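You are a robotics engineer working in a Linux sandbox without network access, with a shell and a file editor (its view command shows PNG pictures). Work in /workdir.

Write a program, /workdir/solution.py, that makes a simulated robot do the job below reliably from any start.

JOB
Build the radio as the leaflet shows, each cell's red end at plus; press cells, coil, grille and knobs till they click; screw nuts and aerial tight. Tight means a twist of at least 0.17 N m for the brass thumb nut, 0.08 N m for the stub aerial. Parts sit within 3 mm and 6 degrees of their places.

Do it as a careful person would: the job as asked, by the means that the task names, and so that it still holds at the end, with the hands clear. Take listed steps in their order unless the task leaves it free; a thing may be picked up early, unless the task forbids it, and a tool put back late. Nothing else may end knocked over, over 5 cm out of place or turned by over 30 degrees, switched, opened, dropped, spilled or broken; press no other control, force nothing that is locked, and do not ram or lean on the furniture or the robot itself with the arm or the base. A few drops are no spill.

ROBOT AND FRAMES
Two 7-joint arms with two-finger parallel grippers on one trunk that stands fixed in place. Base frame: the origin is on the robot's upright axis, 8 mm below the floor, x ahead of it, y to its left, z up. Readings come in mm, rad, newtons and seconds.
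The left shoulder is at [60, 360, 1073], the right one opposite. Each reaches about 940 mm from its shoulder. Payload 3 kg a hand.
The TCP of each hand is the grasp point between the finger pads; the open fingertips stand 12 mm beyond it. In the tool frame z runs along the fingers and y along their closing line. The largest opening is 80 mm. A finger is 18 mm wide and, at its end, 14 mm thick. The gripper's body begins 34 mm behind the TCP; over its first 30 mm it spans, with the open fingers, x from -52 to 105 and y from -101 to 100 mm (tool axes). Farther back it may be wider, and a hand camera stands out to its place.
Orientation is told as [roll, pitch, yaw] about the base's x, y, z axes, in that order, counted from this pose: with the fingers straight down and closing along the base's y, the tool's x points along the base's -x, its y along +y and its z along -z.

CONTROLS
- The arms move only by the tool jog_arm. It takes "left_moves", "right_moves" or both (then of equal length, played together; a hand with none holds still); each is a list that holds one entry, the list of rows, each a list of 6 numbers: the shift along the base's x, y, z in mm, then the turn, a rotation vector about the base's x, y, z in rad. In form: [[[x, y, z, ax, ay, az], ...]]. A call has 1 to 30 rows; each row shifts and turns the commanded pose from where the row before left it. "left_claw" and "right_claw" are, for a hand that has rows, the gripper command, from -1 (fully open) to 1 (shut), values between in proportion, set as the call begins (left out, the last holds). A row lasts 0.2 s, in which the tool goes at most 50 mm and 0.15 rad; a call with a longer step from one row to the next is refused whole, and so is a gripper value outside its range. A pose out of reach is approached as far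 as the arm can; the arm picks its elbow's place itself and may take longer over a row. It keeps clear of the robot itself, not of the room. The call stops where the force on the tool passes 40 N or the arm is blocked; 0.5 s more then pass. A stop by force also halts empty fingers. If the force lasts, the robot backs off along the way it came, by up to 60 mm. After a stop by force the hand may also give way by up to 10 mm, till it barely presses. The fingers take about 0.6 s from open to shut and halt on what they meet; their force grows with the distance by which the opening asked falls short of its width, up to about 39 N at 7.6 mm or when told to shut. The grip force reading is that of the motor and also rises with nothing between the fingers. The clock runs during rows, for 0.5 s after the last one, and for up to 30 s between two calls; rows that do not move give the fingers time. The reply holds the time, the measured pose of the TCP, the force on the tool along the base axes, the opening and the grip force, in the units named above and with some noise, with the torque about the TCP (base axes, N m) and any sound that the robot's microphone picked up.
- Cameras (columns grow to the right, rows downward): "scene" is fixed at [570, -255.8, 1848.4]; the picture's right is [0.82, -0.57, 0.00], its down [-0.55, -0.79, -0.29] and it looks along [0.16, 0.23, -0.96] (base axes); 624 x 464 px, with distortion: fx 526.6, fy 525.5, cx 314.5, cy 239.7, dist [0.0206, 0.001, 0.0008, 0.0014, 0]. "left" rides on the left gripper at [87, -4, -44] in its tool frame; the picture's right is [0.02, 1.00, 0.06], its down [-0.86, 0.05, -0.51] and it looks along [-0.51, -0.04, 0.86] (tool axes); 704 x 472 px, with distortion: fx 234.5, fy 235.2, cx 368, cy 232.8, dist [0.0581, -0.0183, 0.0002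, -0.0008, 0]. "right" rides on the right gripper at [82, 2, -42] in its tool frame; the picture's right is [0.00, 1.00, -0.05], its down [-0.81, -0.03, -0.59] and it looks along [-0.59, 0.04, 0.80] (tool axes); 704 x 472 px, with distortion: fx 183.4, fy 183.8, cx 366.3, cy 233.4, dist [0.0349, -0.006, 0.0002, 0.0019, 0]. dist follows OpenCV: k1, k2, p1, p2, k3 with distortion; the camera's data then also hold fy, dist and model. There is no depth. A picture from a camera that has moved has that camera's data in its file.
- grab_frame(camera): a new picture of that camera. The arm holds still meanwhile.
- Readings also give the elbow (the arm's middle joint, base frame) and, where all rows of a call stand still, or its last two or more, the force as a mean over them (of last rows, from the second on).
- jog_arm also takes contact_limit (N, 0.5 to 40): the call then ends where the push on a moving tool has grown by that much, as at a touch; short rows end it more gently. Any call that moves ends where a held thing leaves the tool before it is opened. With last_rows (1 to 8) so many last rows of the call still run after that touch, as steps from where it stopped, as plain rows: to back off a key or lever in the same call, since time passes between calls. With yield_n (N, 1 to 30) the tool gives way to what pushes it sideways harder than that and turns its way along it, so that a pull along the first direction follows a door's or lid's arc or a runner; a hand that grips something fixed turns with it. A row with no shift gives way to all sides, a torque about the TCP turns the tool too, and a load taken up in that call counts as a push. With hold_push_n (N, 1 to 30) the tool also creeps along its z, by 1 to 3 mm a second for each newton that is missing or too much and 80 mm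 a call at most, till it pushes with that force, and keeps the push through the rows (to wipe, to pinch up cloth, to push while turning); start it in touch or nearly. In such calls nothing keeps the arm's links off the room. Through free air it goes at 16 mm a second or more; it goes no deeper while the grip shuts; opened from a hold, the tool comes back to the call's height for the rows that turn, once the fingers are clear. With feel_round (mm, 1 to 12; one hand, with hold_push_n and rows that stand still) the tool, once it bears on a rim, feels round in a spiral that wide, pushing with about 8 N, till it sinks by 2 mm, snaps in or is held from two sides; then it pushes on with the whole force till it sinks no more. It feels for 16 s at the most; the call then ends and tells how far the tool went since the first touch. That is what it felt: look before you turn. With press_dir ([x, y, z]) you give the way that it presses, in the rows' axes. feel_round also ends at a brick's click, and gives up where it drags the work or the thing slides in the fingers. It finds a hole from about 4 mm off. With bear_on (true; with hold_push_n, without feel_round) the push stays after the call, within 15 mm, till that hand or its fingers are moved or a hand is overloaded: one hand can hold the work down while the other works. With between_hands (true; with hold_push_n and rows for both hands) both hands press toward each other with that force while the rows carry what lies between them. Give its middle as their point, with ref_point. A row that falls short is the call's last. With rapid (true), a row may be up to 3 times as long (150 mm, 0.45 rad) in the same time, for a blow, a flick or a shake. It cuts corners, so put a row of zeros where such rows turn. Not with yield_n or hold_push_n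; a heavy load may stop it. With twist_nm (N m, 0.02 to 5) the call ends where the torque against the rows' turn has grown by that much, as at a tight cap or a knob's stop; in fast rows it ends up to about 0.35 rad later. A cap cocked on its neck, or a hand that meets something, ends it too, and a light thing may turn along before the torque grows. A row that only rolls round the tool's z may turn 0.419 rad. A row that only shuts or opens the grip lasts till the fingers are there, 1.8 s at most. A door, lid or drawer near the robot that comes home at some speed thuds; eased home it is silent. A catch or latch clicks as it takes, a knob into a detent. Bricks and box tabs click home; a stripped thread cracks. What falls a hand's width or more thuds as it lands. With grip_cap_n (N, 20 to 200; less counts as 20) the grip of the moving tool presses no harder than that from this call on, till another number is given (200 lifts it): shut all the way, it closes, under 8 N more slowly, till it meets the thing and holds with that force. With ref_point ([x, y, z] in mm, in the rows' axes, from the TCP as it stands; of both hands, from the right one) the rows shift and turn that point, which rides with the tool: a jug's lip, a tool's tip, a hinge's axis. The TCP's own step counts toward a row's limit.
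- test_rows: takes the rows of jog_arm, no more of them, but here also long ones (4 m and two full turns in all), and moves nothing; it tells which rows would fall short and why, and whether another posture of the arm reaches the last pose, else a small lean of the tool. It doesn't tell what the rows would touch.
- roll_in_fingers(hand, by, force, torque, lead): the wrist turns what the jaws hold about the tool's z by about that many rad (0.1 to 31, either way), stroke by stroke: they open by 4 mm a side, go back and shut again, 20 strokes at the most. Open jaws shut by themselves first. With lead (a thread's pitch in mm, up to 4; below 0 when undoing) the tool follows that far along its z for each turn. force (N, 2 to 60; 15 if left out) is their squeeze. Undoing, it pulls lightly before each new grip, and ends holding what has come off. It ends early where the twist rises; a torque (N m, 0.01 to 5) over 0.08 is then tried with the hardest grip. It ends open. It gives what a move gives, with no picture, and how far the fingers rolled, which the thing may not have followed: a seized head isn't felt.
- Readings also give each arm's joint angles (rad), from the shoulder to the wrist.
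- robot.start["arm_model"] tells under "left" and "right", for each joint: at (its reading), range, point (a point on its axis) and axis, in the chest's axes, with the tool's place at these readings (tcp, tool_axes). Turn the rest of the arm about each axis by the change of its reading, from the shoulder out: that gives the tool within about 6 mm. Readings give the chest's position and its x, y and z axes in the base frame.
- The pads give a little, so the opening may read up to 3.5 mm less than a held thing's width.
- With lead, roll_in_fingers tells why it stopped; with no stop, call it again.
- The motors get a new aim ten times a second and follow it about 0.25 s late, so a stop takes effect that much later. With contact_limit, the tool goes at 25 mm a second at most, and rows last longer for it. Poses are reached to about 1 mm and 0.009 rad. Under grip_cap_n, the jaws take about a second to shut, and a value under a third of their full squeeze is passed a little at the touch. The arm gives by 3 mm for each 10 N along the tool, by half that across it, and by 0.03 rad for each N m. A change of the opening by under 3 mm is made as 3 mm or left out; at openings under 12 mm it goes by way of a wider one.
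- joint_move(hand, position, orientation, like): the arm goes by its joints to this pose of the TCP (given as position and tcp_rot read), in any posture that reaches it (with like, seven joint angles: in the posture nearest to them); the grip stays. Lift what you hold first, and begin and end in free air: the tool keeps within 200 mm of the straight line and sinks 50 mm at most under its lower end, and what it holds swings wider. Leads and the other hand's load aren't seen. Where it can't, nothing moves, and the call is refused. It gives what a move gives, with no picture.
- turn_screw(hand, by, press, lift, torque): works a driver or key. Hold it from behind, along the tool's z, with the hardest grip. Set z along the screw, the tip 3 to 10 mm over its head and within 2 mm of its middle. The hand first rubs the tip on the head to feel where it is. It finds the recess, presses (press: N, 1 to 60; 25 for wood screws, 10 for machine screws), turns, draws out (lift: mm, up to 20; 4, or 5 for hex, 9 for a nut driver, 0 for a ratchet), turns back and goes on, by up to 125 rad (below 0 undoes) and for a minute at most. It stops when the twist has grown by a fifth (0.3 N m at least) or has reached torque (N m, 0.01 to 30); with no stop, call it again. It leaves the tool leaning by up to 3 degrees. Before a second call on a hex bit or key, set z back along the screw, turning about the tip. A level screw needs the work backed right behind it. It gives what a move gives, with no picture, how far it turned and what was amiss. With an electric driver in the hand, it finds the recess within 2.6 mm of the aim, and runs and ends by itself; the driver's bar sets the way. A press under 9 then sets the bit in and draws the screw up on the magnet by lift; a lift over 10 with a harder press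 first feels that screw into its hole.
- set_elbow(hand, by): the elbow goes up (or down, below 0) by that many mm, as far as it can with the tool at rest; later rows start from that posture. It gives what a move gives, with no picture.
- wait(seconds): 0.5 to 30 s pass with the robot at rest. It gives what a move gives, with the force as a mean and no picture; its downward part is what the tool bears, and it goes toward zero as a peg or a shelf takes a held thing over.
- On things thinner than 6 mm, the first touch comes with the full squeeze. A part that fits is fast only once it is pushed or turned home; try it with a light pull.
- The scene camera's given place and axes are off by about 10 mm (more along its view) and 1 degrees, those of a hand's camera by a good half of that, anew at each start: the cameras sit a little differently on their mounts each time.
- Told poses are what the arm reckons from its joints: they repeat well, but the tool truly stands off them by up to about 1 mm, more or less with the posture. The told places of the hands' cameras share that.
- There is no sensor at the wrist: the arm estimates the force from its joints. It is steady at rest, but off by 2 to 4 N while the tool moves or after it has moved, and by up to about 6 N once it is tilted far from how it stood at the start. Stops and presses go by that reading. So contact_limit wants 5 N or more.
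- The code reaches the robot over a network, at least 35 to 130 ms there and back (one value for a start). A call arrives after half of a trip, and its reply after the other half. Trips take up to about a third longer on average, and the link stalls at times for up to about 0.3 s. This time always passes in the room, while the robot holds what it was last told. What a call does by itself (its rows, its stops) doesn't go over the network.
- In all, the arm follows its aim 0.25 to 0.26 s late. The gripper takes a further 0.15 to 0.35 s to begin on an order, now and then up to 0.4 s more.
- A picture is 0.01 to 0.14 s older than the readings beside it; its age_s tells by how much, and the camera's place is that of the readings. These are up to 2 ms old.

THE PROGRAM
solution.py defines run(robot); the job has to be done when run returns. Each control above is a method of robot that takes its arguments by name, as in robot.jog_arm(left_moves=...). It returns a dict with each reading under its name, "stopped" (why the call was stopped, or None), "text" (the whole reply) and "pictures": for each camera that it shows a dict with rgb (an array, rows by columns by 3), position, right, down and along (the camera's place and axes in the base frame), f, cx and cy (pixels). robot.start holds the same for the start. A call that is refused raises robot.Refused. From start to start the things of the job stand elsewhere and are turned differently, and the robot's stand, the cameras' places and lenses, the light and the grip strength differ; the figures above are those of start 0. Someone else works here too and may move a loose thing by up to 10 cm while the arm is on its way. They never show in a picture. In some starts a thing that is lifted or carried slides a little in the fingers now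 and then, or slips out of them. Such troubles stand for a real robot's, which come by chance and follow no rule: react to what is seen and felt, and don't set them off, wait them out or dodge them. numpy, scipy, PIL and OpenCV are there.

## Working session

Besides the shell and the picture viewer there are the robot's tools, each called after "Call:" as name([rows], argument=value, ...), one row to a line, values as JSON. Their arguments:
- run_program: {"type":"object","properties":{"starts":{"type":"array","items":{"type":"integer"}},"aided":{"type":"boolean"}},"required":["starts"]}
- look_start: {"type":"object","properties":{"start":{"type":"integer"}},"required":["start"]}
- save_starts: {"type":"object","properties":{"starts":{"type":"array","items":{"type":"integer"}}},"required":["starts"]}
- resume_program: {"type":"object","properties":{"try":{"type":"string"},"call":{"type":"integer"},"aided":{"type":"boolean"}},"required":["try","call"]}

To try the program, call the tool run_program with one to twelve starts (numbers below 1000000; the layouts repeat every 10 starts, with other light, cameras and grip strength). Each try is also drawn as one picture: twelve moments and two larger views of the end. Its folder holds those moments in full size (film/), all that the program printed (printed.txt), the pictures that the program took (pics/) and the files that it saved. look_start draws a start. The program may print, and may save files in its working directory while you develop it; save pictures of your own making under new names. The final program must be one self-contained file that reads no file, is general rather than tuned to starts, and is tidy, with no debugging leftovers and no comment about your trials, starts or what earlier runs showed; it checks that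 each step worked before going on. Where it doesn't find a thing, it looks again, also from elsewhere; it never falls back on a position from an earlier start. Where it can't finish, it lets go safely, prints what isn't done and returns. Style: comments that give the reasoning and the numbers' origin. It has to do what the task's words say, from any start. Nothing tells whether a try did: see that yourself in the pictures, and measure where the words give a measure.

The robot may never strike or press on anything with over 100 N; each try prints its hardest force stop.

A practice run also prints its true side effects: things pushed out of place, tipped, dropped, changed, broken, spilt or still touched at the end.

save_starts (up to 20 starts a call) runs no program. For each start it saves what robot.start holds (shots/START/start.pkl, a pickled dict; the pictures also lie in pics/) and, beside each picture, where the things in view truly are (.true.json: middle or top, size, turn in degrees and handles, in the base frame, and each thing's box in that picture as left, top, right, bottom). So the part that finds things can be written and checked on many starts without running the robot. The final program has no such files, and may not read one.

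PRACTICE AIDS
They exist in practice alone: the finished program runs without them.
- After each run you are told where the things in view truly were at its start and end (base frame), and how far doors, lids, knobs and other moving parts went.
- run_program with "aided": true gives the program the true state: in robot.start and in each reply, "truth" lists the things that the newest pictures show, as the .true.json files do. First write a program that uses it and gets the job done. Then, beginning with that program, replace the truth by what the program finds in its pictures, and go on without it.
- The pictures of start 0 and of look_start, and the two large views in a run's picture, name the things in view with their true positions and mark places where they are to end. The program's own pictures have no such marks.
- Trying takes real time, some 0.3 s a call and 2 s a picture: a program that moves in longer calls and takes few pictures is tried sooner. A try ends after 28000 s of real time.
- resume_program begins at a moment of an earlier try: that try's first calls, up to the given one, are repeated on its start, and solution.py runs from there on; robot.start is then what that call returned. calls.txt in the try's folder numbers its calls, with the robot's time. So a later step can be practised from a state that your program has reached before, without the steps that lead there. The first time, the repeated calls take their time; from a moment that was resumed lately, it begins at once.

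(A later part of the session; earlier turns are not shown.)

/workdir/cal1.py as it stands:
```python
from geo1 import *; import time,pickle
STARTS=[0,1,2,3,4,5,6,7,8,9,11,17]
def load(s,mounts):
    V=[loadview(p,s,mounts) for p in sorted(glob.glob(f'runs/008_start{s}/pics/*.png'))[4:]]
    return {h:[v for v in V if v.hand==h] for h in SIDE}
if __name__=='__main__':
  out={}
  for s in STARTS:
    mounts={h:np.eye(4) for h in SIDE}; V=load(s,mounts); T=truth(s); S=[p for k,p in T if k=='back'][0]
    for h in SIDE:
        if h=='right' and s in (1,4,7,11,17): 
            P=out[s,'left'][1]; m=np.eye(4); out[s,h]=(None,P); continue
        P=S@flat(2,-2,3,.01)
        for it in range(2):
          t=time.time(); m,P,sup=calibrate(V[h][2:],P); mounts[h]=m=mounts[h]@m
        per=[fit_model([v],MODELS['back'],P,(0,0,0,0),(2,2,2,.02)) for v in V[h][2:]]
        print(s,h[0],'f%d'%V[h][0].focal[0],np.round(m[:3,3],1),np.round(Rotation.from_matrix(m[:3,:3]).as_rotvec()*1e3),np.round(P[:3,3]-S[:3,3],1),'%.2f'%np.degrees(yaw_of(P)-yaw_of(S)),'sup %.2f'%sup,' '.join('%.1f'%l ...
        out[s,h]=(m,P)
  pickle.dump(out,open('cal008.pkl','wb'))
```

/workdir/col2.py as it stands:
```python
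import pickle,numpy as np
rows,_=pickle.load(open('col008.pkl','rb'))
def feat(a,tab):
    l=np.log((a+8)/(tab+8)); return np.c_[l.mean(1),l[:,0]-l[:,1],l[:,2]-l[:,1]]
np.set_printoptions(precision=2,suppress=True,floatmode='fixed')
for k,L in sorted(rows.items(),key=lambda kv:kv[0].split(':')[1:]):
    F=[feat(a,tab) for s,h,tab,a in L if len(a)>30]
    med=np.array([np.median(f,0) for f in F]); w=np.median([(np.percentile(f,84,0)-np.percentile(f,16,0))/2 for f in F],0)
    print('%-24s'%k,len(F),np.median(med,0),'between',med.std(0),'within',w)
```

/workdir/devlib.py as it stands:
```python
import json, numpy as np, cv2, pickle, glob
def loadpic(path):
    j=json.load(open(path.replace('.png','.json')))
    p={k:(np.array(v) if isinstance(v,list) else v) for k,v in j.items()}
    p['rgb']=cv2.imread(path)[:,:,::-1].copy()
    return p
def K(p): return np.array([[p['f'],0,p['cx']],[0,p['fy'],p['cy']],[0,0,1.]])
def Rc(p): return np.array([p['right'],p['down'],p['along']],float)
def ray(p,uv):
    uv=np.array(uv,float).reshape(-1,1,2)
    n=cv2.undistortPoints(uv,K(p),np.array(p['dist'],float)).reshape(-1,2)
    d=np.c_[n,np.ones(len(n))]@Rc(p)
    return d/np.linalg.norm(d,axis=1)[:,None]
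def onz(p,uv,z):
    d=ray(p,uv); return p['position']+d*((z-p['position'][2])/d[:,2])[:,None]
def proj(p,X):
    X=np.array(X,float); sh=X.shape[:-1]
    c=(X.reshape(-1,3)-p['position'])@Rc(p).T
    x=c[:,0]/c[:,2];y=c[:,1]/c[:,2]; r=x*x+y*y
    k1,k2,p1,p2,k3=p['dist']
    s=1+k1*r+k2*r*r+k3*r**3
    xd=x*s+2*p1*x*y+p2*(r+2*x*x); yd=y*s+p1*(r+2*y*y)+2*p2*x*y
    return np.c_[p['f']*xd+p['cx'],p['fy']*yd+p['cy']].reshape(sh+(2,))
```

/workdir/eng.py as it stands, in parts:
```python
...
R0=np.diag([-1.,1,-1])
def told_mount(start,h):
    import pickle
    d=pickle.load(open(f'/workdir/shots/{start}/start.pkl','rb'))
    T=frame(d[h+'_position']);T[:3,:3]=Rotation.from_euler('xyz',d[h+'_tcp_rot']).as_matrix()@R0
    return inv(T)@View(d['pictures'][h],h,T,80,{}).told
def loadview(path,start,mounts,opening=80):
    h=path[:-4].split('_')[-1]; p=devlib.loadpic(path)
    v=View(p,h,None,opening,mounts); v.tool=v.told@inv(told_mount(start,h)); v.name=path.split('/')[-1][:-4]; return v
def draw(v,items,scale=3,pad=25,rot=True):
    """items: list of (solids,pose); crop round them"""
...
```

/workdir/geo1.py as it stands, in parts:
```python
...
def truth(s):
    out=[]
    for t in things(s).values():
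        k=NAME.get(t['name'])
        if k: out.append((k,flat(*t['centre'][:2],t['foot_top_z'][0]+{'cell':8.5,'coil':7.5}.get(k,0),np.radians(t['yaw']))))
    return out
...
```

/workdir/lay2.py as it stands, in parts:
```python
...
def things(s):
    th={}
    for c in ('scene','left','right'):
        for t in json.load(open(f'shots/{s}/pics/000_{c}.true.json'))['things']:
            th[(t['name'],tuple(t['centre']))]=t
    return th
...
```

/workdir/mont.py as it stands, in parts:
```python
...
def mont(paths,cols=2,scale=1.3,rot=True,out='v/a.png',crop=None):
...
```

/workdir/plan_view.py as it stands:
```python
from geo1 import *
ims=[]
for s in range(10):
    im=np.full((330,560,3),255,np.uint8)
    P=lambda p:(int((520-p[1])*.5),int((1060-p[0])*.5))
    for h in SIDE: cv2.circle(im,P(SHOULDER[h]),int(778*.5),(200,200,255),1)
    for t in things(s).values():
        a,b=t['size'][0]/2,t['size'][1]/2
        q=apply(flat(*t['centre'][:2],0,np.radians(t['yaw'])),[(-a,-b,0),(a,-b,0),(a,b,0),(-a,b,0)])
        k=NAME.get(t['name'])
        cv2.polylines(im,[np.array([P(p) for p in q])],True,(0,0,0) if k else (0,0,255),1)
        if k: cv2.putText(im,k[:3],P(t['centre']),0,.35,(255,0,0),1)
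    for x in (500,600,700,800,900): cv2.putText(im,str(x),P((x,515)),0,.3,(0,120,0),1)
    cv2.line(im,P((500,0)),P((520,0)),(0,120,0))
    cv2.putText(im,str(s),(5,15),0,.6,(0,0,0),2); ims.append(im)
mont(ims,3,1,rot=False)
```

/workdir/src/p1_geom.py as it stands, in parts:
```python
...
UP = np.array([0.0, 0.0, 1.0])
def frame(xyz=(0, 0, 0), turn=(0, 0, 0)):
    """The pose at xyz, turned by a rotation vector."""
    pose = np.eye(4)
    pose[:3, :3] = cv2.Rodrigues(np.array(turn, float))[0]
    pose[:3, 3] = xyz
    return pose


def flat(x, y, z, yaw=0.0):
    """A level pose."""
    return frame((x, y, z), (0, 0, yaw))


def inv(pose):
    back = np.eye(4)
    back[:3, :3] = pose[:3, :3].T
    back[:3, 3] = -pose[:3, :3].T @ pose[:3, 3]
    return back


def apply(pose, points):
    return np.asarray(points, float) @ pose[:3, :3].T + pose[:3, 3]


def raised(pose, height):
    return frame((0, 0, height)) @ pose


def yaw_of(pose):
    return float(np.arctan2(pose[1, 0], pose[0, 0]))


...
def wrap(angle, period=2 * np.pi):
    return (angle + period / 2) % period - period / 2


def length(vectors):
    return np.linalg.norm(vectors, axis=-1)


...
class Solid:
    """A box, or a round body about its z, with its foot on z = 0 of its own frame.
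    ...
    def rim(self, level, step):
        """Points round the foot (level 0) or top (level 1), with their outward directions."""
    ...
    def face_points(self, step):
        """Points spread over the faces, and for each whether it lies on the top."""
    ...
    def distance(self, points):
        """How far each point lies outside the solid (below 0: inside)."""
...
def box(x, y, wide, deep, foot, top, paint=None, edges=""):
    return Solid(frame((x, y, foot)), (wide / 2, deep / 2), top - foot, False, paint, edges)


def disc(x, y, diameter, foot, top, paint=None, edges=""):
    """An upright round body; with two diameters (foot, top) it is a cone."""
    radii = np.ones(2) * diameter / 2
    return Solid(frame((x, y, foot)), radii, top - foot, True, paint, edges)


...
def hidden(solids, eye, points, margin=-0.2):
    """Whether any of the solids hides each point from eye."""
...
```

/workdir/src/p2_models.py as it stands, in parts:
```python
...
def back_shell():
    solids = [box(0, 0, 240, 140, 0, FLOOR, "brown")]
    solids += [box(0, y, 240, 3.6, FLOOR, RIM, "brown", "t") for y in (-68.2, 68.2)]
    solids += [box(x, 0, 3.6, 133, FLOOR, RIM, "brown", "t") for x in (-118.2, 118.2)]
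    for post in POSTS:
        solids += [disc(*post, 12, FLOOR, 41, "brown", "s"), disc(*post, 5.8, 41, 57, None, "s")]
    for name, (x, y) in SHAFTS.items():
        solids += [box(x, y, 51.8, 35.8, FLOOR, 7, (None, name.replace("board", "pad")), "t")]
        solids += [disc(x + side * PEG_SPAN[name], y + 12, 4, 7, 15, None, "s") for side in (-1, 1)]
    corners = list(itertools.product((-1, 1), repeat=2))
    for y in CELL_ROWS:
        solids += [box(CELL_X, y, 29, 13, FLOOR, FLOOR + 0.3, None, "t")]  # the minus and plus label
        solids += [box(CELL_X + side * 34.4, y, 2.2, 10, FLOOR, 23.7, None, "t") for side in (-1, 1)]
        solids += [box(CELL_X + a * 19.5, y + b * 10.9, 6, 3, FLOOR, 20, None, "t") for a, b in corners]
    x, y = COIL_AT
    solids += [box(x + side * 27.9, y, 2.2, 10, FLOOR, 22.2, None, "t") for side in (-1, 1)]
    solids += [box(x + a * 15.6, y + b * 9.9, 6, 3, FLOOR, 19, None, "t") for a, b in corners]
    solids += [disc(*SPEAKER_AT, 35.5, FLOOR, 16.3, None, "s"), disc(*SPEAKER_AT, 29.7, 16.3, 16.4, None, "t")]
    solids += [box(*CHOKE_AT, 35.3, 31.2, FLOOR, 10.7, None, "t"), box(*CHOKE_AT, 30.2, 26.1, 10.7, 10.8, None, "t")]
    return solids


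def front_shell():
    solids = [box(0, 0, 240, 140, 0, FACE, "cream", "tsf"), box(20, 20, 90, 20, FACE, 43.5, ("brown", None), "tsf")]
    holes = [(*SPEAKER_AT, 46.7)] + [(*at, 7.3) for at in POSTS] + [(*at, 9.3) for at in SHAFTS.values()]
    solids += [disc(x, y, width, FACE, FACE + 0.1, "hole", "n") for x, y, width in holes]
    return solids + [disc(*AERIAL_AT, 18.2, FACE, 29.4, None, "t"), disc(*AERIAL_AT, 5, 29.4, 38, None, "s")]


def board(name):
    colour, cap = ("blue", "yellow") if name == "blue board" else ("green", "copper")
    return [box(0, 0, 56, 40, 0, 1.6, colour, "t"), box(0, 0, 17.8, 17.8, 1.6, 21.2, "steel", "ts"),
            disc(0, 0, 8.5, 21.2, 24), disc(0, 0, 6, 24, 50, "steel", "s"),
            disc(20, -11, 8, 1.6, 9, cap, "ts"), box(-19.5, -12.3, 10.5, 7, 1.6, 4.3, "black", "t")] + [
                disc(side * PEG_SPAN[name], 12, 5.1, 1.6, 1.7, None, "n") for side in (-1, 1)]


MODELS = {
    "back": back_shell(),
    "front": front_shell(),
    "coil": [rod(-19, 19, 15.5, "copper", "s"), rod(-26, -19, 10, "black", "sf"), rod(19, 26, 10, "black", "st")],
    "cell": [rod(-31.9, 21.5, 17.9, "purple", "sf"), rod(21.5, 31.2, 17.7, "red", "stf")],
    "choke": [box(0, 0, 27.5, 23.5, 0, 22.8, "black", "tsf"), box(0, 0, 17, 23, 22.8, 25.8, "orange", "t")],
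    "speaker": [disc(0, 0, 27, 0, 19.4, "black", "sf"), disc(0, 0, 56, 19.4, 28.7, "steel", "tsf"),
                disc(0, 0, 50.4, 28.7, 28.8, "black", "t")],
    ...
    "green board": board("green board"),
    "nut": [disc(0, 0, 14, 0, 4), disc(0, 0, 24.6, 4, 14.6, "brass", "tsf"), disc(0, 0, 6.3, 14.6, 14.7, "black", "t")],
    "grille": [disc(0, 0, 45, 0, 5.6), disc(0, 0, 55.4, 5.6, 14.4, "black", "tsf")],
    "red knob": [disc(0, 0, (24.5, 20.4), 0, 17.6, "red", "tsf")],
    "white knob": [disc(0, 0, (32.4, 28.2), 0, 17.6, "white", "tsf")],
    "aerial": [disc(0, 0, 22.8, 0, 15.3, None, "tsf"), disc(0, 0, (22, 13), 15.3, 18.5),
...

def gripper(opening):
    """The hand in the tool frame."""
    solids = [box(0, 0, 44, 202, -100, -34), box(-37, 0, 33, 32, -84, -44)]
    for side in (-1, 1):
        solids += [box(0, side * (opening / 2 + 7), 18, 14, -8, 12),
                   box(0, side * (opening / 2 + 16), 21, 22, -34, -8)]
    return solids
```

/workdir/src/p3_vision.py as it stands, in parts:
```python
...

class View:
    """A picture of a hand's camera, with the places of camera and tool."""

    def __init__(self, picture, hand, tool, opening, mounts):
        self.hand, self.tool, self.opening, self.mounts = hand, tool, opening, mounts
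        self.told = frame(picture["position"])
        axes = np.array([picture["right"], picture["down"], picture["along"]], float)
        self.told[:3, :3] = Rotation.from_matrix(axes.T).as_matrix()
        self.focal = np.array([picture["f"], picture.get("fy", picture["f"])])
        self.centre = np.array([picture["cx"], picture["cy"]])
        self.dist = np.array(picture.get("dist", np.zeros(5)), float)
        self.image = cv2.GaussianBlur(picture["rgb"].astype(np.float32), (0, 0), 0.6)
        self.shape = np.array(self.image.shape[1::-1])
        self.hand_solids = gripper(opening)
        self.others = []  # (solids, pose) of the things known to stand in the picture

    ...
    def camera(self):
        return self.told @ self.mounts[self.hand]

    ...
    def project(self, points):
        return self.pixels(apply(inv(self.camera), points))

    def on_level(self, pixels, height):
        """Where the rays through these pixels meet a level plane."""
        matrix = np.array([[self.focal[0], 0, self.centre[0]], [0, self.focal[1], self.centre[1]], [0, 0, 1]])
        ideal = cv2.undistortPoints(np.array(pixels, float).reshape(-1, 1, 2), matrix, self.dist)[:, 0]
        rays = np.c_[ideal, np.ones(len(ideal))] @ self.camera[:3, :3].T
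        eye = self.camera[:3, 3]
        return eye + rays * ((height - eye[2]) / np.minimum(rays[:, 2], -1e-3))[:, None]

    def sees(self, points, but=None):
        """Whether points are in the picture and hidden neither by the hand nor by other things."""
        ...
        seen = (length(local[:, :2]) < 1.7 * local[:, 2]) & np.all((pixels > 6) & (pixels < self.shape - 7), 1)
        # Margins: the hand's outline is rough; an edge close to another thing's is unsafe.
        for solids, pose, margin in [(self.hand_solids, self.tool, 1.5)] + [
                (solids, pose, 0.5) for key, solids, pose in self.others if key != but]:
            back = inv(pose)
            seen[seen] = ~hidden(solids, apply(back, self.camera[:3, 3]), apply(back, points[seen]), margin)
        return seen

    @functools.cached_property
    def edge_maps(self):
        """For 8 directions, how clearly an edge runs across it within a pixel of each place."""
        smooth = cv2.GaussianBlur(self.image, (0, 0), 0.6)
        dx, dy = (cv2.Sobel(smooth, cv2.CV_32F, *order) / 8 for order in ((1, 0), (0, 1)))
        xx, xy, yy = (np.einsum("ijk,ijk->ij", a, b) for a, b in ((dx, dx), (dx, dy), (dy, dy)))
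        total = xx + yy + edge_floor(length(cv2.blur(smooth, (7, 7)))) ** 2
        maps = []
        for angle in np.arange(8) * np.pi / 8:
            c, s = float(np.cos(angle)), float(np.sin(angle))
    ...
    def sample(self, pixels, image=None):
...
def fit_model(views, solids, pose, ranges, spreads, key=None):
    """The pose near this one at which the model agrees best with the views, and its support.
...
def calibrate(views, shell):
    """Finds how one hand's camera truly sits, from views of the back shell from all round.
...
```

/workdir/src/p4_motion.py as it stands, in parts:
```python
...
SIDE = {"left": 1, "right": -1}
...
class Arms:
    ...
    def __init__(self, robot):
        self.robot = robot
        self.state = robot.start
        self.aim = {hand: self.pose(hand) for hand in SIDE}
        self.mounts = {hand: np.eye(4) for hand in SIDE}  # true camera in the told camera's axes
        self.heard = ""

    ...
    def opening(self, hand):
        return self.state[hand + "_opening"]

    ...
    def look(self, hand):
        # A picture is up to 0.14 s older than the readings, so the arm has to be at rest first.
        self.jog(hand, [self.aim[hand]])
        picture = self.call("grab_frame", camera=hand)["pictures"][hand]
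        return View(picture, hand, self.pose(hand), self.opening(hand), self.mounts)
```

```bash
cd /workdir
python3 - <<'EOF'
s=open('/workdir/src/p2_models.py').read()
s=s.replace('(None, name.replace("board", "pad"))','(None, name.split()[0])').replace('"cream"','"pale"').replace('"white",','"pale",').replace('"orange"','"red"').replace('"hole"','None')
s=s.replace('''    colour, cap = ("blue", "yellow") if name == "blue board" else ("green", "copper")
    return [box(0, 0, 56, 40, 0, 1.6, colour, "t"), box(0, 0, 17.8, 17.8, 1.6, 21.2, "steel", "ts"),
            disc(0, 0, 8.5, 21.2, 24), disc(0, 0, 6, 24, 50, "steel", "s"),
            disc(20, -11, 8, 1.6, 9, cap, "ts"), box(-19.5, -12.3, 10.5, 7, 1.6, 4.3, "black", "t")] + [''','''    return [box(0, 0, 56, 40, 0, 1.6, (None, name.split()[0]), "t"), box(0, 0, 17.8, 17.8, 1.6, 21.2, None, "ts"),
            disc(0, 0, 8.5, 21.2, 24), disc(0, 0, 6, 24, 50, None, "s"),
            disc(20, -11, 8, 1.6, 9, None, "ts"), box(-19.5, -12.3, 10.5, 7, 1.6, 4.3, None, "t")] + [''')
s=s.replace('disc(0, 0, 56, 19.4, 28.7, "steel", "tsf")','disc(0, 0, 56, 19.4, 28.7, None, "tsf")')
s=s.replace('disc(0, 0, 6.3, 14.6, 14.7, "black", "t")','disc(0, 0, 6.3, 14.6, 14.7, None, "t")').replace('FACE, 43.5, ("brown", None)','FACE, 43.5, None')
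open('/workdir/src/p2_models.py','w').write(s)
EOF
cat > col3.py <<'EOF'
from cal1 import *
C=pickle.load(open('cal008.pkl','rb'))
PAINTS = {
    "bench": ((-0.05, 0.0, 0.0), (0.3, 0.07, 0.045)),
    "black": ((-1.0, 0.15, 0.1), (0.5, 0.07, 0.07)),
    "steel": ((0.1, 0.17, 0.12), (0.22, 0.06, 0.06)),
    "pale": ((0.7, 0.22, 0.03), (0.18, 0.06, 0.1)),
    "brown": ((-0.7, 0.36, 0.04), (0.45, 0.07, 0.06)),
    "blue": ((-0.25, -0.15, 0.63), (0.3, 0.2, 0.17)),
    "green": ((-0.35, -0.42, -0.22), (0.3, 0.18, 0.08)),
    "brass": ((-0.1, 0.33, -0.4), (0.45, 0.09, 0.13)),
    "copper": ((-0.45, 0.65, -0.28), (0.4, 0.16, 0.15)),
    "red": ((-0.2, 1.1, 0.03), (0.4, 0.25, 0.18)),
    "purple": ((0.08, 0.4, 0.62), (0.4, 0.13, 0.18)),
}
SHOW=np.array([(90,130,90),(0,0,0),(150,150,150),(255,255,255),(30,60,110),(255,0,0),(0,255,0),(0,220,255),(0,120,255),(0,0,255),(255,0,200)],np.uint8)
ims=[]
for s,h,i in ((0,'left',2),(2,'right',1),(3,'left',1),(5,'right',0),(8,'right',2),(9,'left',0),(17,'left',2),(1,'left',0),(6,'right',2)):
    mounts={h:C[s,h][0] if C[s,h][0] is not None else np.eye(4) for h in SIDE}; v=load(s,mounts)[h][i]
    g=np.array([(x,y,731) for x in range(570,930,6) for y in range(-380,380,6)],float); g=g[v.sees(g)]
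    tab=np.median(v.sample(v.project(g)),0)
    l=np.log((v.image+8)/(tab+8)); f=np.dstack([l.mean(2),l[...,0]-l[...,1],l[...,2]-l[...,1]])
    cost=[(((f-m)/sd)**2).sum(2)/2+np.log(sd).sum() for m,sd in PAINTS.values()]
    ims.append(SHOW[np.argmin(cost,0)])
mont(ims,3,.9)
EOF
python3 col3.py
```

```text
(no output)
```

View /workdir/v/a.png

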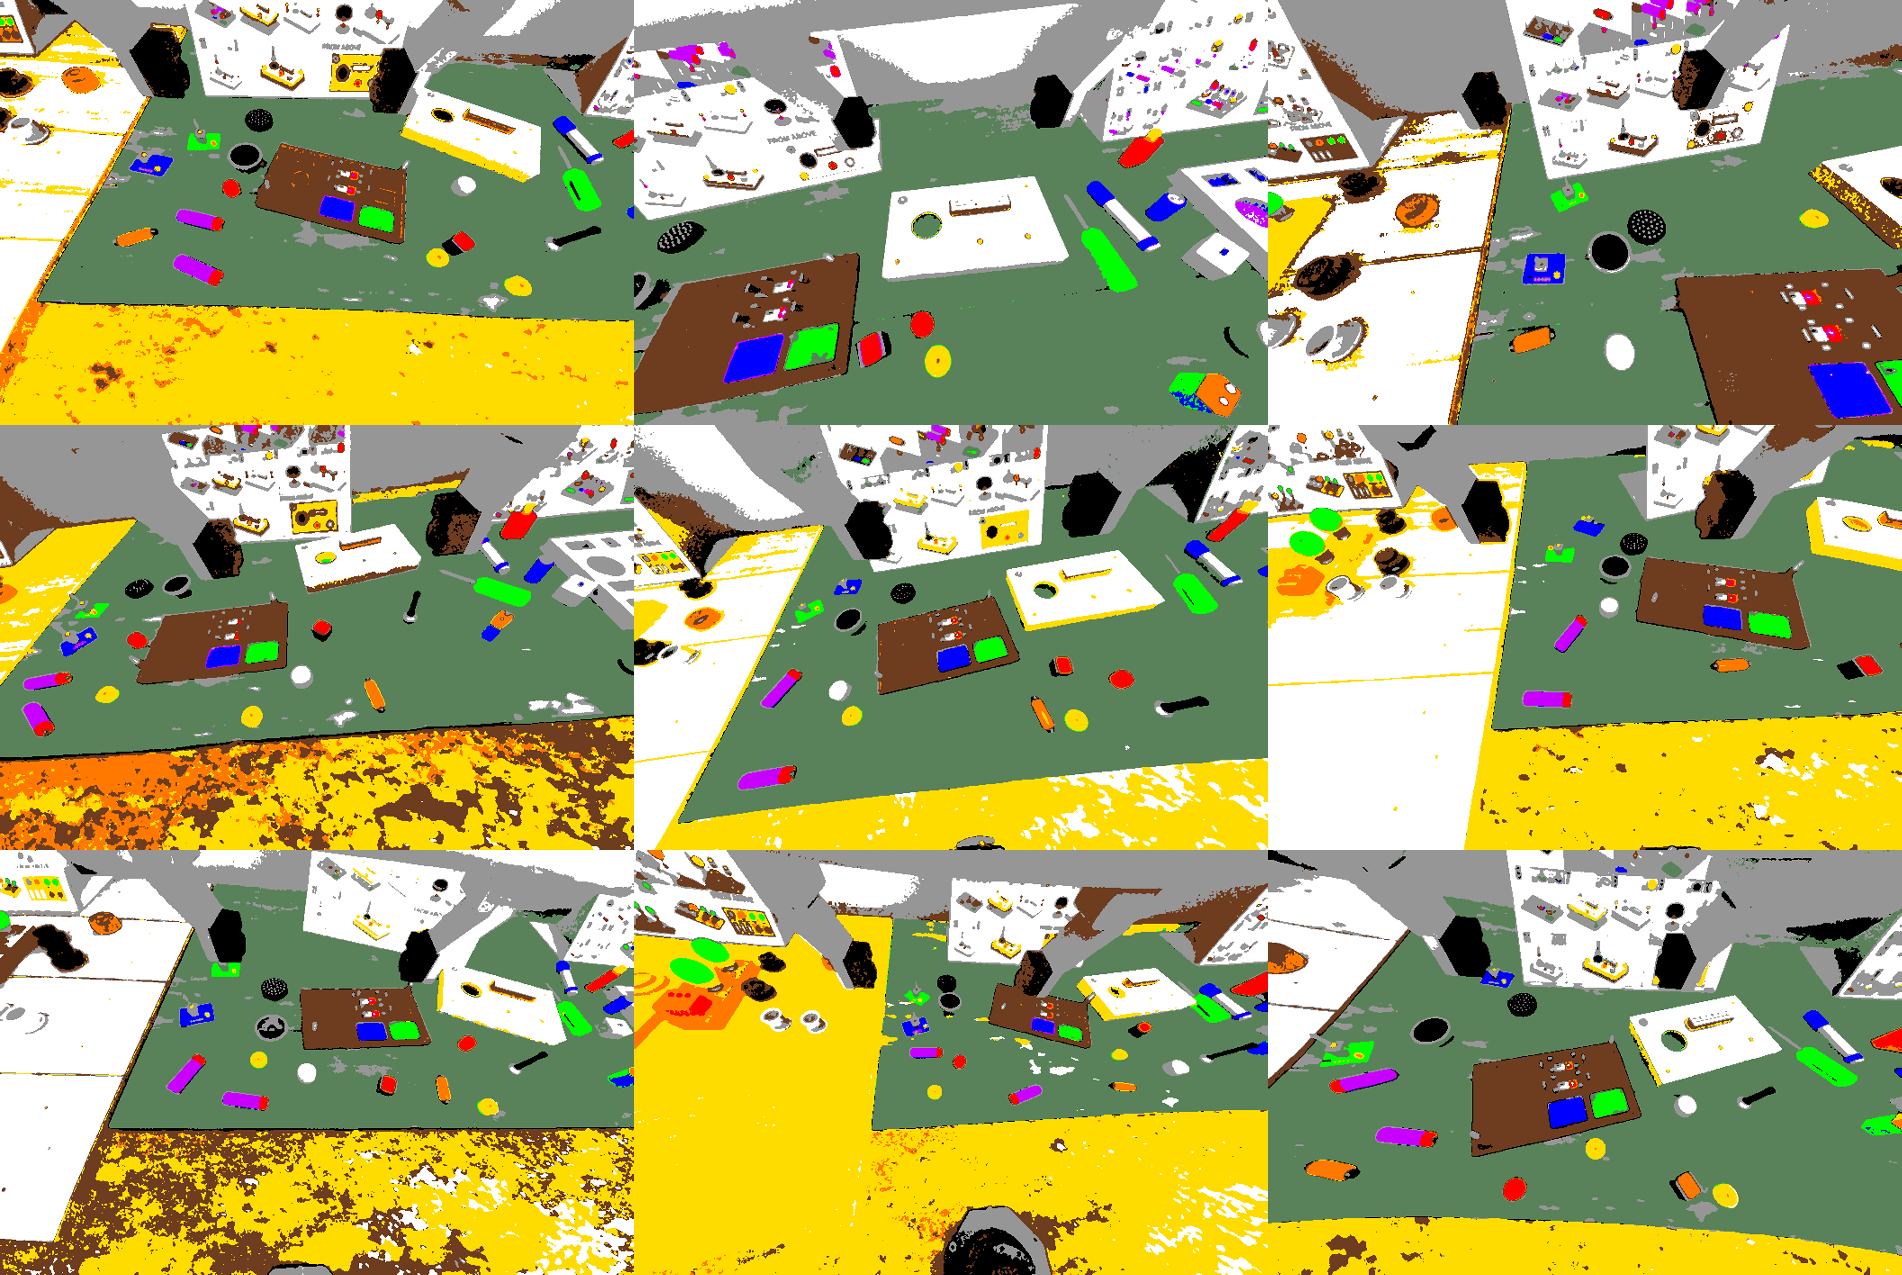

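```bash
cd /workdir && python3 - <<'EOF'
s=open('src/p3_vision.py').read()
s=s.replace('''class View:
    """A picture of a hand's camera, with the places of camera and tool."""

    def __init__(self, picture, hand, tool, opening, mounts):
        self.hand, self.tool, self.opening, self.mounts = hand, tool, opening, mounts
''','''# Colours as logarithms against the bench's own, which cancels light and colour cast: the mean
# and the spread of (brightness, red less green, blue less green), measured on the parts.
PAINTS = {
    "bench": ((-0.05, 0.0, 0.0), (0.3, 0.07, 0.045)),
    "black": ((-1.0, 0.15, 0.1), (0.5, 0.07, 0.07)),
    "steel": ((0.1, 0.17, 0.12), (0.22, 0.06, 0.06)),
    "pale": ((0.7, 0.22, 0.03), (0.18, 0.06, 0.1)),
    "brown": ((-0.7, 0.36, 0.04), (0.45, 0.07, 0.06)),
    "blue": ((-0.25, -0.15, 0.63), (0.3, 0.2, 0.17)),
    "green": ((-0.35, -0.42, -0.22), (0.3, 0.18, 0.08)),
    "brass": ((-0.1, 0.33, -0.4), (0.45, 0.09, 0.13)),
    "copper": ((-0.45, 0.65, -0.28), (0.4, 0.16, 0.15)),
    "red": ((-0.2, 1.1, 0.03), (0.4, 0.25, 0.18)),
    "purple": ((0.08, 0.4, 0.62), (0.4, 0.13, 0.18)),
}
LABEL = {paint: index for index, paint in enumerate(PAINTS)}
UNSEEN = 255


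class Lens:
    """What has been learnt about one hand's camera."""

    def __init__(self):
        self.mount = np.eye(4)  # the true camera in the told camera's axes
        self.bench_colour = None


class View:
    """A picture of a hand's camera, with the places of camera and tool."""

    def __init__(self, picture, lens, tool, opening):
        self.lens, self.tool = lens, tool
''')
s=s.replace("self.told @ self.mounts[self.hand]","self.told @ self.lens.mount")
s=s.replace("# (solids, pose) of the things","# (key, solids, pose) of the things")
a=s.index('    def on_level'); b=s.index('    @functools.cached_property\n    def edge_maps')
s=s[:a]+'''    def in_picture(self, points):
        local = apply(inv(self.camera), points)
        pixels = self.pixels(local)
        # The lens formula folds back beyond about 60 degrees off the axis (tangent 1.7).
        return pixels, (length(local[:, :2]) < 1.7 * local[:, 2]) & np.all((pixels > 6) & (pixels < self.shape - 7), 1)

    def sees(self, points, but=None):
        """Whether points are in the picture and hidden neither by the hand nor by other things."""
        seen = self.in_picture(points)[1]
        # Margins: the hand's outline is rough; an edge close to another thing's is unsafe.
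        for solids, pose, margin in [(self.hand_solids, self.tool, 1.5)] + [
                (solids, pose, 0.5) for key, solids, pose in self.others if key is not but]:
            back = inv(pose)
            seen[seen] = ~hidden(solids, apply(back, self.camera[:3, 3]), apply(back, points[seen]), margin)
        return seen

    @functools.cached_property
    def labels(self):
        """The likeliest paint of each pixel."""
        red, green, blue = np.log((self.image + 8) / (self.lens.bench_colour + 8)).transpose(2, 0, 1)
        measures = ((red + green + blue) / 3, red - green, blue - green)
        costs = [sum(((measure - m) / s) ** 2 / 2 + float(np.log(s)) for measure, m, s in zip(measures, *paint))
                 for paint in PAINTS.values()]
        return np.argmin(costs, 0).astype(np.uint8)

    def paints_at(self, points):
        """The label that shows at each point; UNSEEN behind the fingers or outside the picture."""
        pixels, seen = self.in_picture(points)
        back = inv(self.tool)
        seen[seen] = ~hidden(self.hand_solids, apply(back, self.camera[:3, 3]), apply(back, points[seen]), 1.5)
        columns, rows = np.round(pixels[seen]).astype(int).T
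        labels = np.full(len(points), UNSEEN, np.uint8)
        labels[seen] = self.labels[rows, columns]
        return labels

'''+s[b:]
s+='''

# ---------------------------------------------------------------- finding parts


def painted_points(kind, step):
    """Points spread over a part's faces, by paint."""
    found = {}
    for solid in MODELS[kind]:
        points, on_top = solid.face_points(step)
        for paint, which in zip(solid.paint, (~on_top, on_top)):
            if paint:
                found[paint] = np.vstack([found.get(paint, np.zeros((0, 3))), points[which]])
    return found


@functools.cache
def marks_of(kind, step):
    """(paint, points, weight): where a part shows each paint from above, and a ring where it doesn't."""
    marks, eyes = [], [(300, 0, 800), (-300, 0, 800), (0, 300, 800), (0, -300, 800)]
    for paint, points in painted_points(kind, step).items():
        shown = sum(~hidden(MODELS[kind], np.array(eye, float), points) for eye in eyes)
        marks.append((paint, points[shown >= min(shown.max(), 4 if kind != "aerial" else 1)]))
    paint, points = max(marks, key=lambda mark: len(mark[1]))
    ring = Solid(frame((0, 0, points[:, 2].mean())), OUTLINES[kind].size + 3 + step / 2, 1, OUTLINES[kind].is_round, None, "")
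    return [(*mark, 1 / len(marks)) for mark in marks] + [(paint, ring.rim(0, step)[0], -0.8)]


class Ground:
    """A patch of the bench as a grid, and the paints that some views show over it."""

    def __init__(self, views, low, high, level, step):
        self.views, self.level, self.step = views, level, step
        self.points = np.stack(np.meshgrid(np.arange(low[0], high[0], step), np.arange(low[1], high[1], step),
                                           [level], indexing="ij"), -1)[:, :, 0]
        self.labels = functools.cache(self.labels)
        self.share = functools.cache(self.share)

    def labels(self, height):
        points = self.points.reshape(-1, 3) + UP * height
        return np.array([view.paints_at(points).reshape(self.points.shape[:2]) for view in self.views])

    def share(self, paint, height):
        """For each place, which share of the views that see it show this paint."""
        labels = self.labels(height)
        return ((labels == LABEL[paint]).sum(0) / ((labels != UNSEEN).sum(0) + 0.2)).astype(np.float32)

    def likely_poses(self, kind, count, where=True):
        """The poses at which the part's colours fit best, one for each place."""
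        outline, (rows, columns) = OUTLINES[kind], self.points.shape[:2]
        turns = 1 if outline.is_round else int(np.pi * outline.radius / (1.5 * self.step)) * 2
        yaws, pad = np.arange(turns) * 2 * np.pi / turns, int(outline.radius / self.step) + 8
        scores = np.zeros((turns, rows, columns), np.float32)
        for paint, points, weight in marks_of(kind, max(4, outline.radius / 9)):
            heights = np.round((points[:, 2] + REST.get(kind, 0)) / 7) * 7
            for height in np.unique(heights):
                share = np.pad(self.share(paint, height), pad) * np.float32(weight / len(points))
                for score, yaw in zip(scores, yaws):
                    cells = np.round(apply(flat(0, 0, 0, yaw), points[heights == height]) / self.step).astype(int)
                    for i, j, _ in cells + pad:
                        score += share[i:i + rows, j:j + columns]
        best, poses = scores.max(0) * where, []
        while len(poses) < count and best.max() > 0.2:
            i, j = np.unravel_index(best.argmax(), best.shape)
            poses.append(raised(flat(*self.points[i, j], yaws[scores[:, i, j].argmax()]), REST.get(kind, 0)))
            best[length(self.points - self.points[i, j]) < 1.3 * outline.size.min() + 4] = 0
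        return poses


def colour_fit(views, kind, pose, key=None):
    """How well the views show the part's paints where they should, from 0 to 1."""
    shares = []
    for paint, points in painted_points(kind, max(2.5, OUTLINES[kind].radius / 14)).items():
        hits = []
        for view in views:
            shown = apply(pose, points[~hidden(MODELS[kind], apply(inv(pose), view.camera[:3, 3]), points)])
            hits.append(view.paints_at(shown[view.sees(shown, key)]) == LABEL[paint])
        hits = np.concatenate(hits)
        shares.append((hits.sum(), len(hits)))
    hits, counts = np.array(shares, float).T
    # Each paint counts alike, unless hardly any of it is in sight.
    weights = counts / (counts + 10)
    return float(np.sum(weights * hits / (counts + 1)) / (weights.sum() + 1e-3))


def examine(views, kind, pose, reach, key=None, flips=False):
    """Fits a part that lies within reach mm of this pose. Returns its pose and the fit's quality."""
    outline, results = OUTLINES[kind], []
    turn = 0 if outline.is_round else min(0.25, reach / outline.radius)
    for flip in (0, np.pi) if flips and kind in FLIPPED else (0,):
        fitted, support = fit_model(views, MODELS[kind], pose @ flat(0, 0, 0, flip), (reach, reach, 0, turn),
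                                    (reach + 2, reach + 2, 0.7, 2 * turn + 0.01 * (not outline.is_round) + 1e-6), key)
        results.append((fitted, support * colour_fit(views, kind, fitted, key)))
    return max(results, key=lambda result: result[1])
'''
open('src/p3_vision.py','w').write(s)
s=open('src/p2_models.py').read()
s=s.replace('''

def gripper(opening):''','''REST = {"coil": 7.5, "cell": 8.5}  # height of the origin over the bench, where it isn't 0
FLIPPED = ("front", "blue board", "green board")  # these look much alike when turned half round
# One simple body round each part, for planning.
OUTLINES = {
    "back": box(0, 0, 240, 140, 0, 57), "front": box(0, 0, 240, 140, 0, 44),
    "coil": box(0, 0, 52, 15.5, -7.5, 7.5), "cell": box(0, 0, 65, 18, -8.5, 8.5), "choke": box(0, 0, 28, 24, 0, 27),
    "blue board": box(0, 0, 56, 40, 0, 50), "green board": box(0, 0, 56, 40, 0, 50),
    "speaker": disc(0, 0, 56, 0, 29), "grille": disc(0, 0, 56, 0, 16), "nut": disc(0, 0, 25, 0, 15),
    "red knob": disc(0, 0, 24.5, 0, 18), "white knob": disc(0, 0, 32.4, 0, 18), "aerial": disc(0, 0, 23, 0, 70),
}


def gripper(opening):''')
open('src/p2_models.py','w').write(s)
s=open('src/p4_motion.py').read()
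s=s.replace("self.mounts = {hand: np.eye(4) for hand in SIDE}  # true camera in the told camera's axes","self.lenses = {hand: Lens() for hand in SIDE}")
s=s.replace("View(picture, hand, self.pose(hand), self.opening(hand), self.mounts)","View(picture, self.lenses[hand], self.pose(hand), self.opening(hand))")
open('src/p4_motion.py','w').write(s)
s=open('eng.py').read()
s=s.replace("View(d['pictures'][h],h,T,80,{})","View(d['pictures'][h],None,T,80)").replace("v=View(p,h,None,opening,mounts);","v=View(p,mounts[h],None,opening); v.hand=h;").replace("def told_mount","@functools.cache\ndef told_mount")
open('eng.py','w').write(s)
EOF
cat > det1.py <<'EOF'
from geo1 import *; import time,pickle,sys
C=pickle.load(open('cal008.pkl','rb'))
def load(s):
    L={h:Lens() for h in SIDE}
    V=[loadview(p,s,L) for p in sorted(glob.glob(f'runs/008_start{s}/pics/*.png'))[4:]]
    V={h:[v for v in V if v.hand==h] for h in SIDE}
    for h in SIDE:
        g=np.array([(x,y,731) for x in range(570,930,6) for y in range(-380,380,6)],float)
        L[h].bench_colour=np.median(np.vstack([v.sample(v.project(g[v.sees(g)])) for v in V[h][:3]]),0)
    return L,V
if __name__=='__main__':
  for s in map(int,sys.argv[1:]):
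    L,V=load(s); T=truth(s); t=time.time()
    for h in SIDE:
        G=Ground(V[h][:3],(450,-450),(1050,450),731,8); P=G.likely_poses('back',1)[0]; print(s,h,'back',np.round(P[:3,3]-T[0][1][:3,3]),round(wrap(yaw_of(P)-yaw_of(T[0][1])),2),'%.1fs'%(time.time()-t),end='; ')
        if C[s,h][0] is not None: L[h].mount=C[s,h][0]
    print()
    z=C[s,'left'][1][2,3]; VV=V['left'][:3]+V['right'][:3]
    G=Ground(VV,(470,-470),(1000,420),z,3); G8=Ground(VV,(450,-520),(1050,450),z,8)
    for k in list(MODELS)[1:]:
        t=time.time(); P=(G8 if k=='front' else G).likely_poses(k,4); t1=time.time()-t; o=[]
        for p in P:
            near=sorted([v for v in VV if v.sees(apply(p,[(0,0,10)]))[0]],key=lambda v:length(v.camera[:3,3]-p[:3,3]))[:3]
            if not near: continue
            f,q=examine(near,k,p,9 if k=='front' else 5,flips=True)
            d,tp=min(((length(f[:2,3]-tp[:2,3]),tp) for kk,tp in T if kk==k),key=lambda a:a[0])
            o.append('%.2f%s'%(q,'*(%.1f,%.2f)'%(d,0 if OUTLINES[k].is_round else wrap(yaw_of(f)-yaw_of(tp),np.pi if k in('coil','choke') else 2*np.pi)) if d<8 else ''))
        print('  ',k,' '.join(o),'[%.1f %.1f]'%(t1,time.time()-t),end=';')
    print()
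EOF
python3 det1.py 0 2 3
```

```text
0 left back [ 7. -2. -6.] -0.05 0.2s; 0 right back [ -1. -10.  -6.] 0.03 0.3s; 
   front 0.12 0.09 0.72*(0.8,0.00) 0.12 [0.1 0.5];   coil 0.51*(0.9,0.00) 0.30 0.29 0.21 [0.2 0.3];   cell 0.60*(1.6,0.01) 0.70*(0.9,-0.00) 0.11 0.15 [0.1 0.2];   choke 0.56*(1.0,-0.04) 0.15 0.29 0.34 [0.2 0.3];   speaker 0.74*(0.8,0.00) 0.38 0.06 0.14 [0.0 0.1];   blue board 0.75*(1.9,0.00) 0.33 0.09 0.11 [0.1 0.3];   green board 0.76*(1.7,0.01) 0.32 0.15 0.14 [0.1 0.3];   nut 0.82*(0.5,0.00) 0.66*(1.1,0.00) 0.12 0.32 [0.0 0.1];   grille 0.81*(1.4,0.00) 0.36 [0.0 0.0];   red knob 0.21 0.74*(1.2,0.00) 0.18 0.09 [0.0 0.1];   white knob 0.07 0.14 0.10 0.09 [0.0 0.1];   aerial 0.48*(0.4,0.00) 0.17 0.25 0.13 [0.4 0.5];
2 left back [-1. -1. -5.] -0.04 0.1s; 2 right back [ 7. -1. -5.] -0.04 0.3s; 
   front 0.17 0.16 0.18 0.76*(0.3,-0.00) [0.1 0.5];   coil 0.41*(0.2,0.01) 0.21 0.07 0.23 [0.2 0.3];   cell 0.79*(0.7,0.01) 0.66*(1.0,0.00) 0.17 0.14 [0.1 0.2];   choke 0.59*(0.3,-0.00) 0.10 0.13 0.05 [0.2 0.3];   speaker 0.61*(0.1,0.00) 0.14 [0.0 0.1];   blue board 0.72*(0.3,0.01) 0.29 0.08 0.12 [0.1 0.3];   green board 0.72*(1.1,0.02) 0.25 0.25 0.19 [0.1 0.3];   nut 0.84*(0.4,0.00) 0.80*(0.5,0.00) 0.23 0.23 [0.0 0.1];   grille 0.49*(0.3,0.00) 0.27 [0.0 0.0];   red knob 0.18 0.82*(0.1,0.00) 0.18 0.06 [0.0 0.1];   white knob 0.22 0.20 0.22 0.12 [0.0 0.1];   aerial 0.19 0.45*(0.8,0.00) 0.08 0.04 [0.4 0.5];
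3 left back [ 5.  0. -4.] -0.04 0.1s; 3 right back [ 5.  0. -4.] -0.04 0.3s; 
   front 0.16 0.71*(1.0,-0.00) 0.13 0.13 [0.1 0.5];   coil 0.49*(0.7,-0.00) 0.30 0.17 0.23 [0.2 0.3];   cell 0.71*(0.5,-0.00) 0.71*(1.1,-0.00) 0.10 0.09 [0.1 0.2];   choke 0.63*(1.2,-0.03) 0.12 0.26 0.28 [0.2 0.3];   speaker 0.72*(1.6,0.00) 0.25 0.05 [0.0 0.1];   blue board 0.70*(1.0,0.00) 0.26 0.15 0.10 [0.1 0.3];   green board 0.70*(1.5,0.03) 0.31 0.24 0.19 [0.1 0.3];   nut 0.77*(1.1,0.00) 0.75*(1.1,0.00) 0.33 0.17 [0.0 0.1];   grille 0.70*(1.7,0.00) 0.39 [0.0 0.0];   red knob 0.18 0.76*(1.0,0.00) 0.10 0.07 [0.0 0.1];   white knob 0.22 0.47*(0.8,0.00) 0.13 0.16 [0.0 0.1];   aerial 0.43*(1.3,0.00) 0.25 0.12 0.15 [0.4 0.5];
```

```bash
cd /workdir && python3 - <<'EOF'
s=open('src/p3_vision.py').read()
s=s.replace('''        best, poses = scores.max(0) * where, []
''','''        # The floor, the leaflet and the next table show such colours too, but have no bench round them.
        around = cv2.GaussianBlur(self.share("bench", 0), (0, 0), outline.radius / self.step)
        best, poses = scores.max(0) * np.clip(4 * around, 0.4, 1) * where, []
''')
open('src/p3_vision.py','w').write(s)
EOF
cat > src/p5_bench.py <<'EOF'


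# ---------------------------------------------------------------- what lies on the bench

KIT = ["back", "front", "coil", "cell", "cell", "choke", "speaker", "blue board", "green board",
       "nut", "nut", "grille", "red knob", "white knob", "aerial"]
WORK_AREA = np.array([(440, -520), (1040, 460)])  # all that the arms can get at
USUAL_LEVEL = 731.0  # only a first guess at the bench's height, good to about 10 mm
SURE = 0.33  # true parts fit with a quality of 0.4 to 0.85


class Trouble(Exception):
    """A step didn't work out."""


@functools.cache
def skin_of(kind):
    return np.vstack([solid.face_points(3 if solid.radius < 60 else 5)[0] for solid in MODELS[kind]])


@functools.cache
def hand_body(opening):
    """The hand with its camera and wrist, in the tool frame; the fingers' four solids come last."""
    return [box(0, 0, 60, 202, -105, -50), box(96, 0, 40, 40, -85, -45), disc(0, 0, 100, -260, -105),
            box(0, 0, 40, 202, -50, -34), box(-37, 0, 33, 32, -84, -44)] + gripper(opening)[2:]


def clearance(solids, pose, points, cap=20.0):
    """How far these solids stay from the points, up to cap."""
    local, least = apply(inv(pose), points), cap
    for solid in solids:
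        near = local[np.sum((local - solid.middle) ** 2, 1) < (solid.radius + least) ** 2]
        if len(near):
            least = min(least, solid.distance(near).min())
    return least


class Thing:
    """A part of the kit. It lies on the bench, or rides on a hand or on the back shell."""

    def __init__(self, kind, pose):
        self.kind, self.solids, self.outline = kind, MODELS[kind], OUTLINES[kind]
        self.local, self.carrier, self.fitted = pose, None, False

    @property
    def pose(self):
        return self.carrier() @ self.local if self.carrier else self.local

    @property
    def place(self):
        return self.pose[:3, 3]

    def put(self, pose, carrier=None):
        self.local, self.carrier = inv(carrier()) @ pose if carrier else pose, carrier

    def gap_to(self, points, pose=None):
        """How far the points lie from the part's outline, seen from above."""
        local = apply(inv(self.pose if pose is None else pose), points) * (1, 1, 0)
        return self.outline.distance(local + self.outline.middle) if len(local) else np.zeros(0)


class Bench:
    """Keeps track of the things by the hands' cameras."""

    def __init__(self, arms):
        self.arms, self.things, self.level = arms, [], USUAL_LEVEL

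    def the(self, kind):
        return next(thing for thing in self.things if thing.kind == kind)

    def cloud(self, *but):
        return np.vstack([apply(thing.pose, skin_of(thing.kind)) for thing in self.things if thing not in but])

    def look(self, hand):
        view = self.arms.look(hand)
        view.others = [(thing, thing.solids, thing.pose) for thing in self.things]
        return view

    def learn_colour(self, views):
        """The bench fills most of the work area, so the median there is its colour."""
        points = np.array([(x, y, self.level) for x in range(570, 930, 6) for y in range(-380, 380, 6)])
        views[0].lens.bench_colour = np.median(np.vstack(
            [view.sample(view.project(points[view.sees(points)])) for view in views]), 0)

    def search(self, views, kinds, area=WORK_AREA, keys=()):
        """Looks for one part for each entry of kinds where no known thing lies. Returns (kind, pose)s."""
        known, found = [thing for thing in self.things if thing not in keys], []
        grounds = {step: Ground(views, *area, self.level, step) for step in (3, 8)}
        for kind in set(kinds):
            ground = grounds[8 if OUTLINES[kind].radius > 100 else 3]
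            points = ground.points.reshape(-1, 3)
            free = np.all([thing.gap_to(points) > 3 for thing in known] + [points[:, 0] > 0], 0)
            key = next((thing for thing in keys if thing.kind == kind), None)
            for pose in ground.likely_poses(kind, kinds.count(kind) + 3, free.reshape(ground.points.shape[:2])):
                middle = apply(pose, [OUTLINES[kind].middle])
                near = sorted((view for view in views if view.paints_at(middle)[0] != UNSEEN),
                              key=lambda view: length(view.camera[:3, 3] - middle[0]))
                found.append((kind, *examine(near[:3], kind, pose, ground.step + 2, key, flips=True)))
        wanted, taken = list(kinds), []
        for kind, pose, quality in sorted(found, key=lambda entry: -entry[2]):
            if quality > SURE and kind in wanted and all(thing.gap_to(pose[None, :3, 3])[0] > 3 for thing in taken):
                wanted.remove(kind)
                taken.append(Thing(kind, pose))
        return taken
EOF
sed -i 's/p\[1-4\]/p[1-5]/' eng.py
cat > det2.py <<'EOF'
from det1 import *
for s in STARTS if 0 else [0,1,2,3,4,5,6,7,8,9,11,17]:
    L,V=load(s); T=truth(s); t=time.time()
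    for h in SIDE:
        if C[s,h][0] is not None: L[h].mount=C[s,h][0]
    B=Bench(None); B.level=C[s,'left'][1][2,3]; B.things=[Thing('back',C[s,'left'][1])]
    VV=V['left'][:3]+(V['right'][:3] if C[s,'right'][0] is not None else [])
    B.things+=B.search(VV,['front'])
    for v in VV: v.others=[(t_,t_.solids,t_.pose) for t_ in B.things]
    B.things+=B.search(VV,KIT[2:]); o=[]
    for k,tp in T:
        c=[th for th in B.things if th.kind==k and length(th.place[:2]-tp[:2,3])<4]
        if not c: o.append('MISS '+k)
        elif not OUTLINES[k].is_round and abs(wrap(yaw_of(c[0].pose)-yaw_of(tp),np.pi if k in('coil','choke') else 2*np.pi))>.08: o.append('YAW '+k)
    print(s,len(VV),len(B.things),len(T),o,'%.1fs'%(time.time()-t))
EOF
python3 det2.py
```

```text
0 6 14 15 ['MISS white knob'] 3.1s
1 3 14 15 ['YAW choke', 'MISS coil'] 2.2s
2 6 15 15 [] 3.0s
3 6 15 15 [] 3.0s
4 3 14 15 ['MISS white knob'] 2.3s
5 6 15 15 [] 3.0s
6 6 14 15 ['MISS choke'] 3.0s
7 3 13 15 ['MISS coil', 'MISS white knob'] 2.2s
8 6 14 15 ['MISS coil'] 3.1s
9 6 14 15 ['MISS choke'] 3.0s
11 3 14 15 ['MISS coil'] 2.4s
17 3 14 15 ['MISS white knob'] 2.4s
```

```bash
cd /workdir && cat > det3.py <<'EOF'
from det1 import *
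ims=[]
for s,k in [(0,'white knob'),(4,'white knob'),(17,'white knob'),(1,'coil'),(8,'coil'),(6,'choke'),(9,'choke'),(1,'choke')]:
    L,V=load(s); T=truth(s)
    for h in SIDE:
        if C[s,h][0] is not None: L[h].mount=C[s,h][0]
    z=C[s,'left'][1][2,3]
    VV=V['left'][:3]+(V['right'][:3] if C[s,'right'][0] is not None else [])
    tp=[p for kk,p in T if kk==k][0]; tp=raised(tp,z-T[0][1][2,3])
    G=Ground(VV,*WORK_AREA,z,3); P=G.likely_poses(k,12); rank=[i for i,p in enumerate(P) if length(p[:2,3]-tp[:2,3])<8]
    near=sorted((v for v in VV if v.paints_at(tp[None,:3,3])[0]!=UNSEEN),key=lambda v:length(v.camera[:3,3]-tp[:3,3]))[:3]
    f,q=examine(near,k,tp,2); print(s,k,'rank',rank,[(np.round(P[i][:2,3]-tp[:2,3]),round(wrap(yaw_of(P[i])-yaw_of(tp),np.pi),2)) for i in rank],'q %.2f col %.2f'%(q,colour_fit(near,k,f)),[round(examine(near,k,P[i],5)[1],2) for i in rank])
    for v in near[:2]:
        ims.append(draw(v,[(MODELS[k],f)],200,10))
mont(ims,8,1,rot=False)
EOF
python3 det3.py
```

```text
0 white knob rank [11] [(array([-2.,  2.]), 0.89)] q 0.50 col 0.57 [0.5]
4 white knob rank [] [] q 0.23 col 0.30 []
17 white knob rank [] [] q 0.52 col 0.58 []
1 coil rank [4] [(array([-3.,  0.]), 0.04)] q 0.39 col 0.45 [0.4]
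8 coil rank [4] [(array([1., 1.]), 0.22)] q 0.34 col 0.46 [0.34]
6 choke rank [7] [(array([1., 5.]), 0.02)] q 0.33 col 0.41 [0.33]
9 choke rank [4] [(array([-3.,  5.]), 0.12)] q 0.41 col 0.50 [0.41]
1 choke rank [] [] q 0.51 col 0.65 []
```

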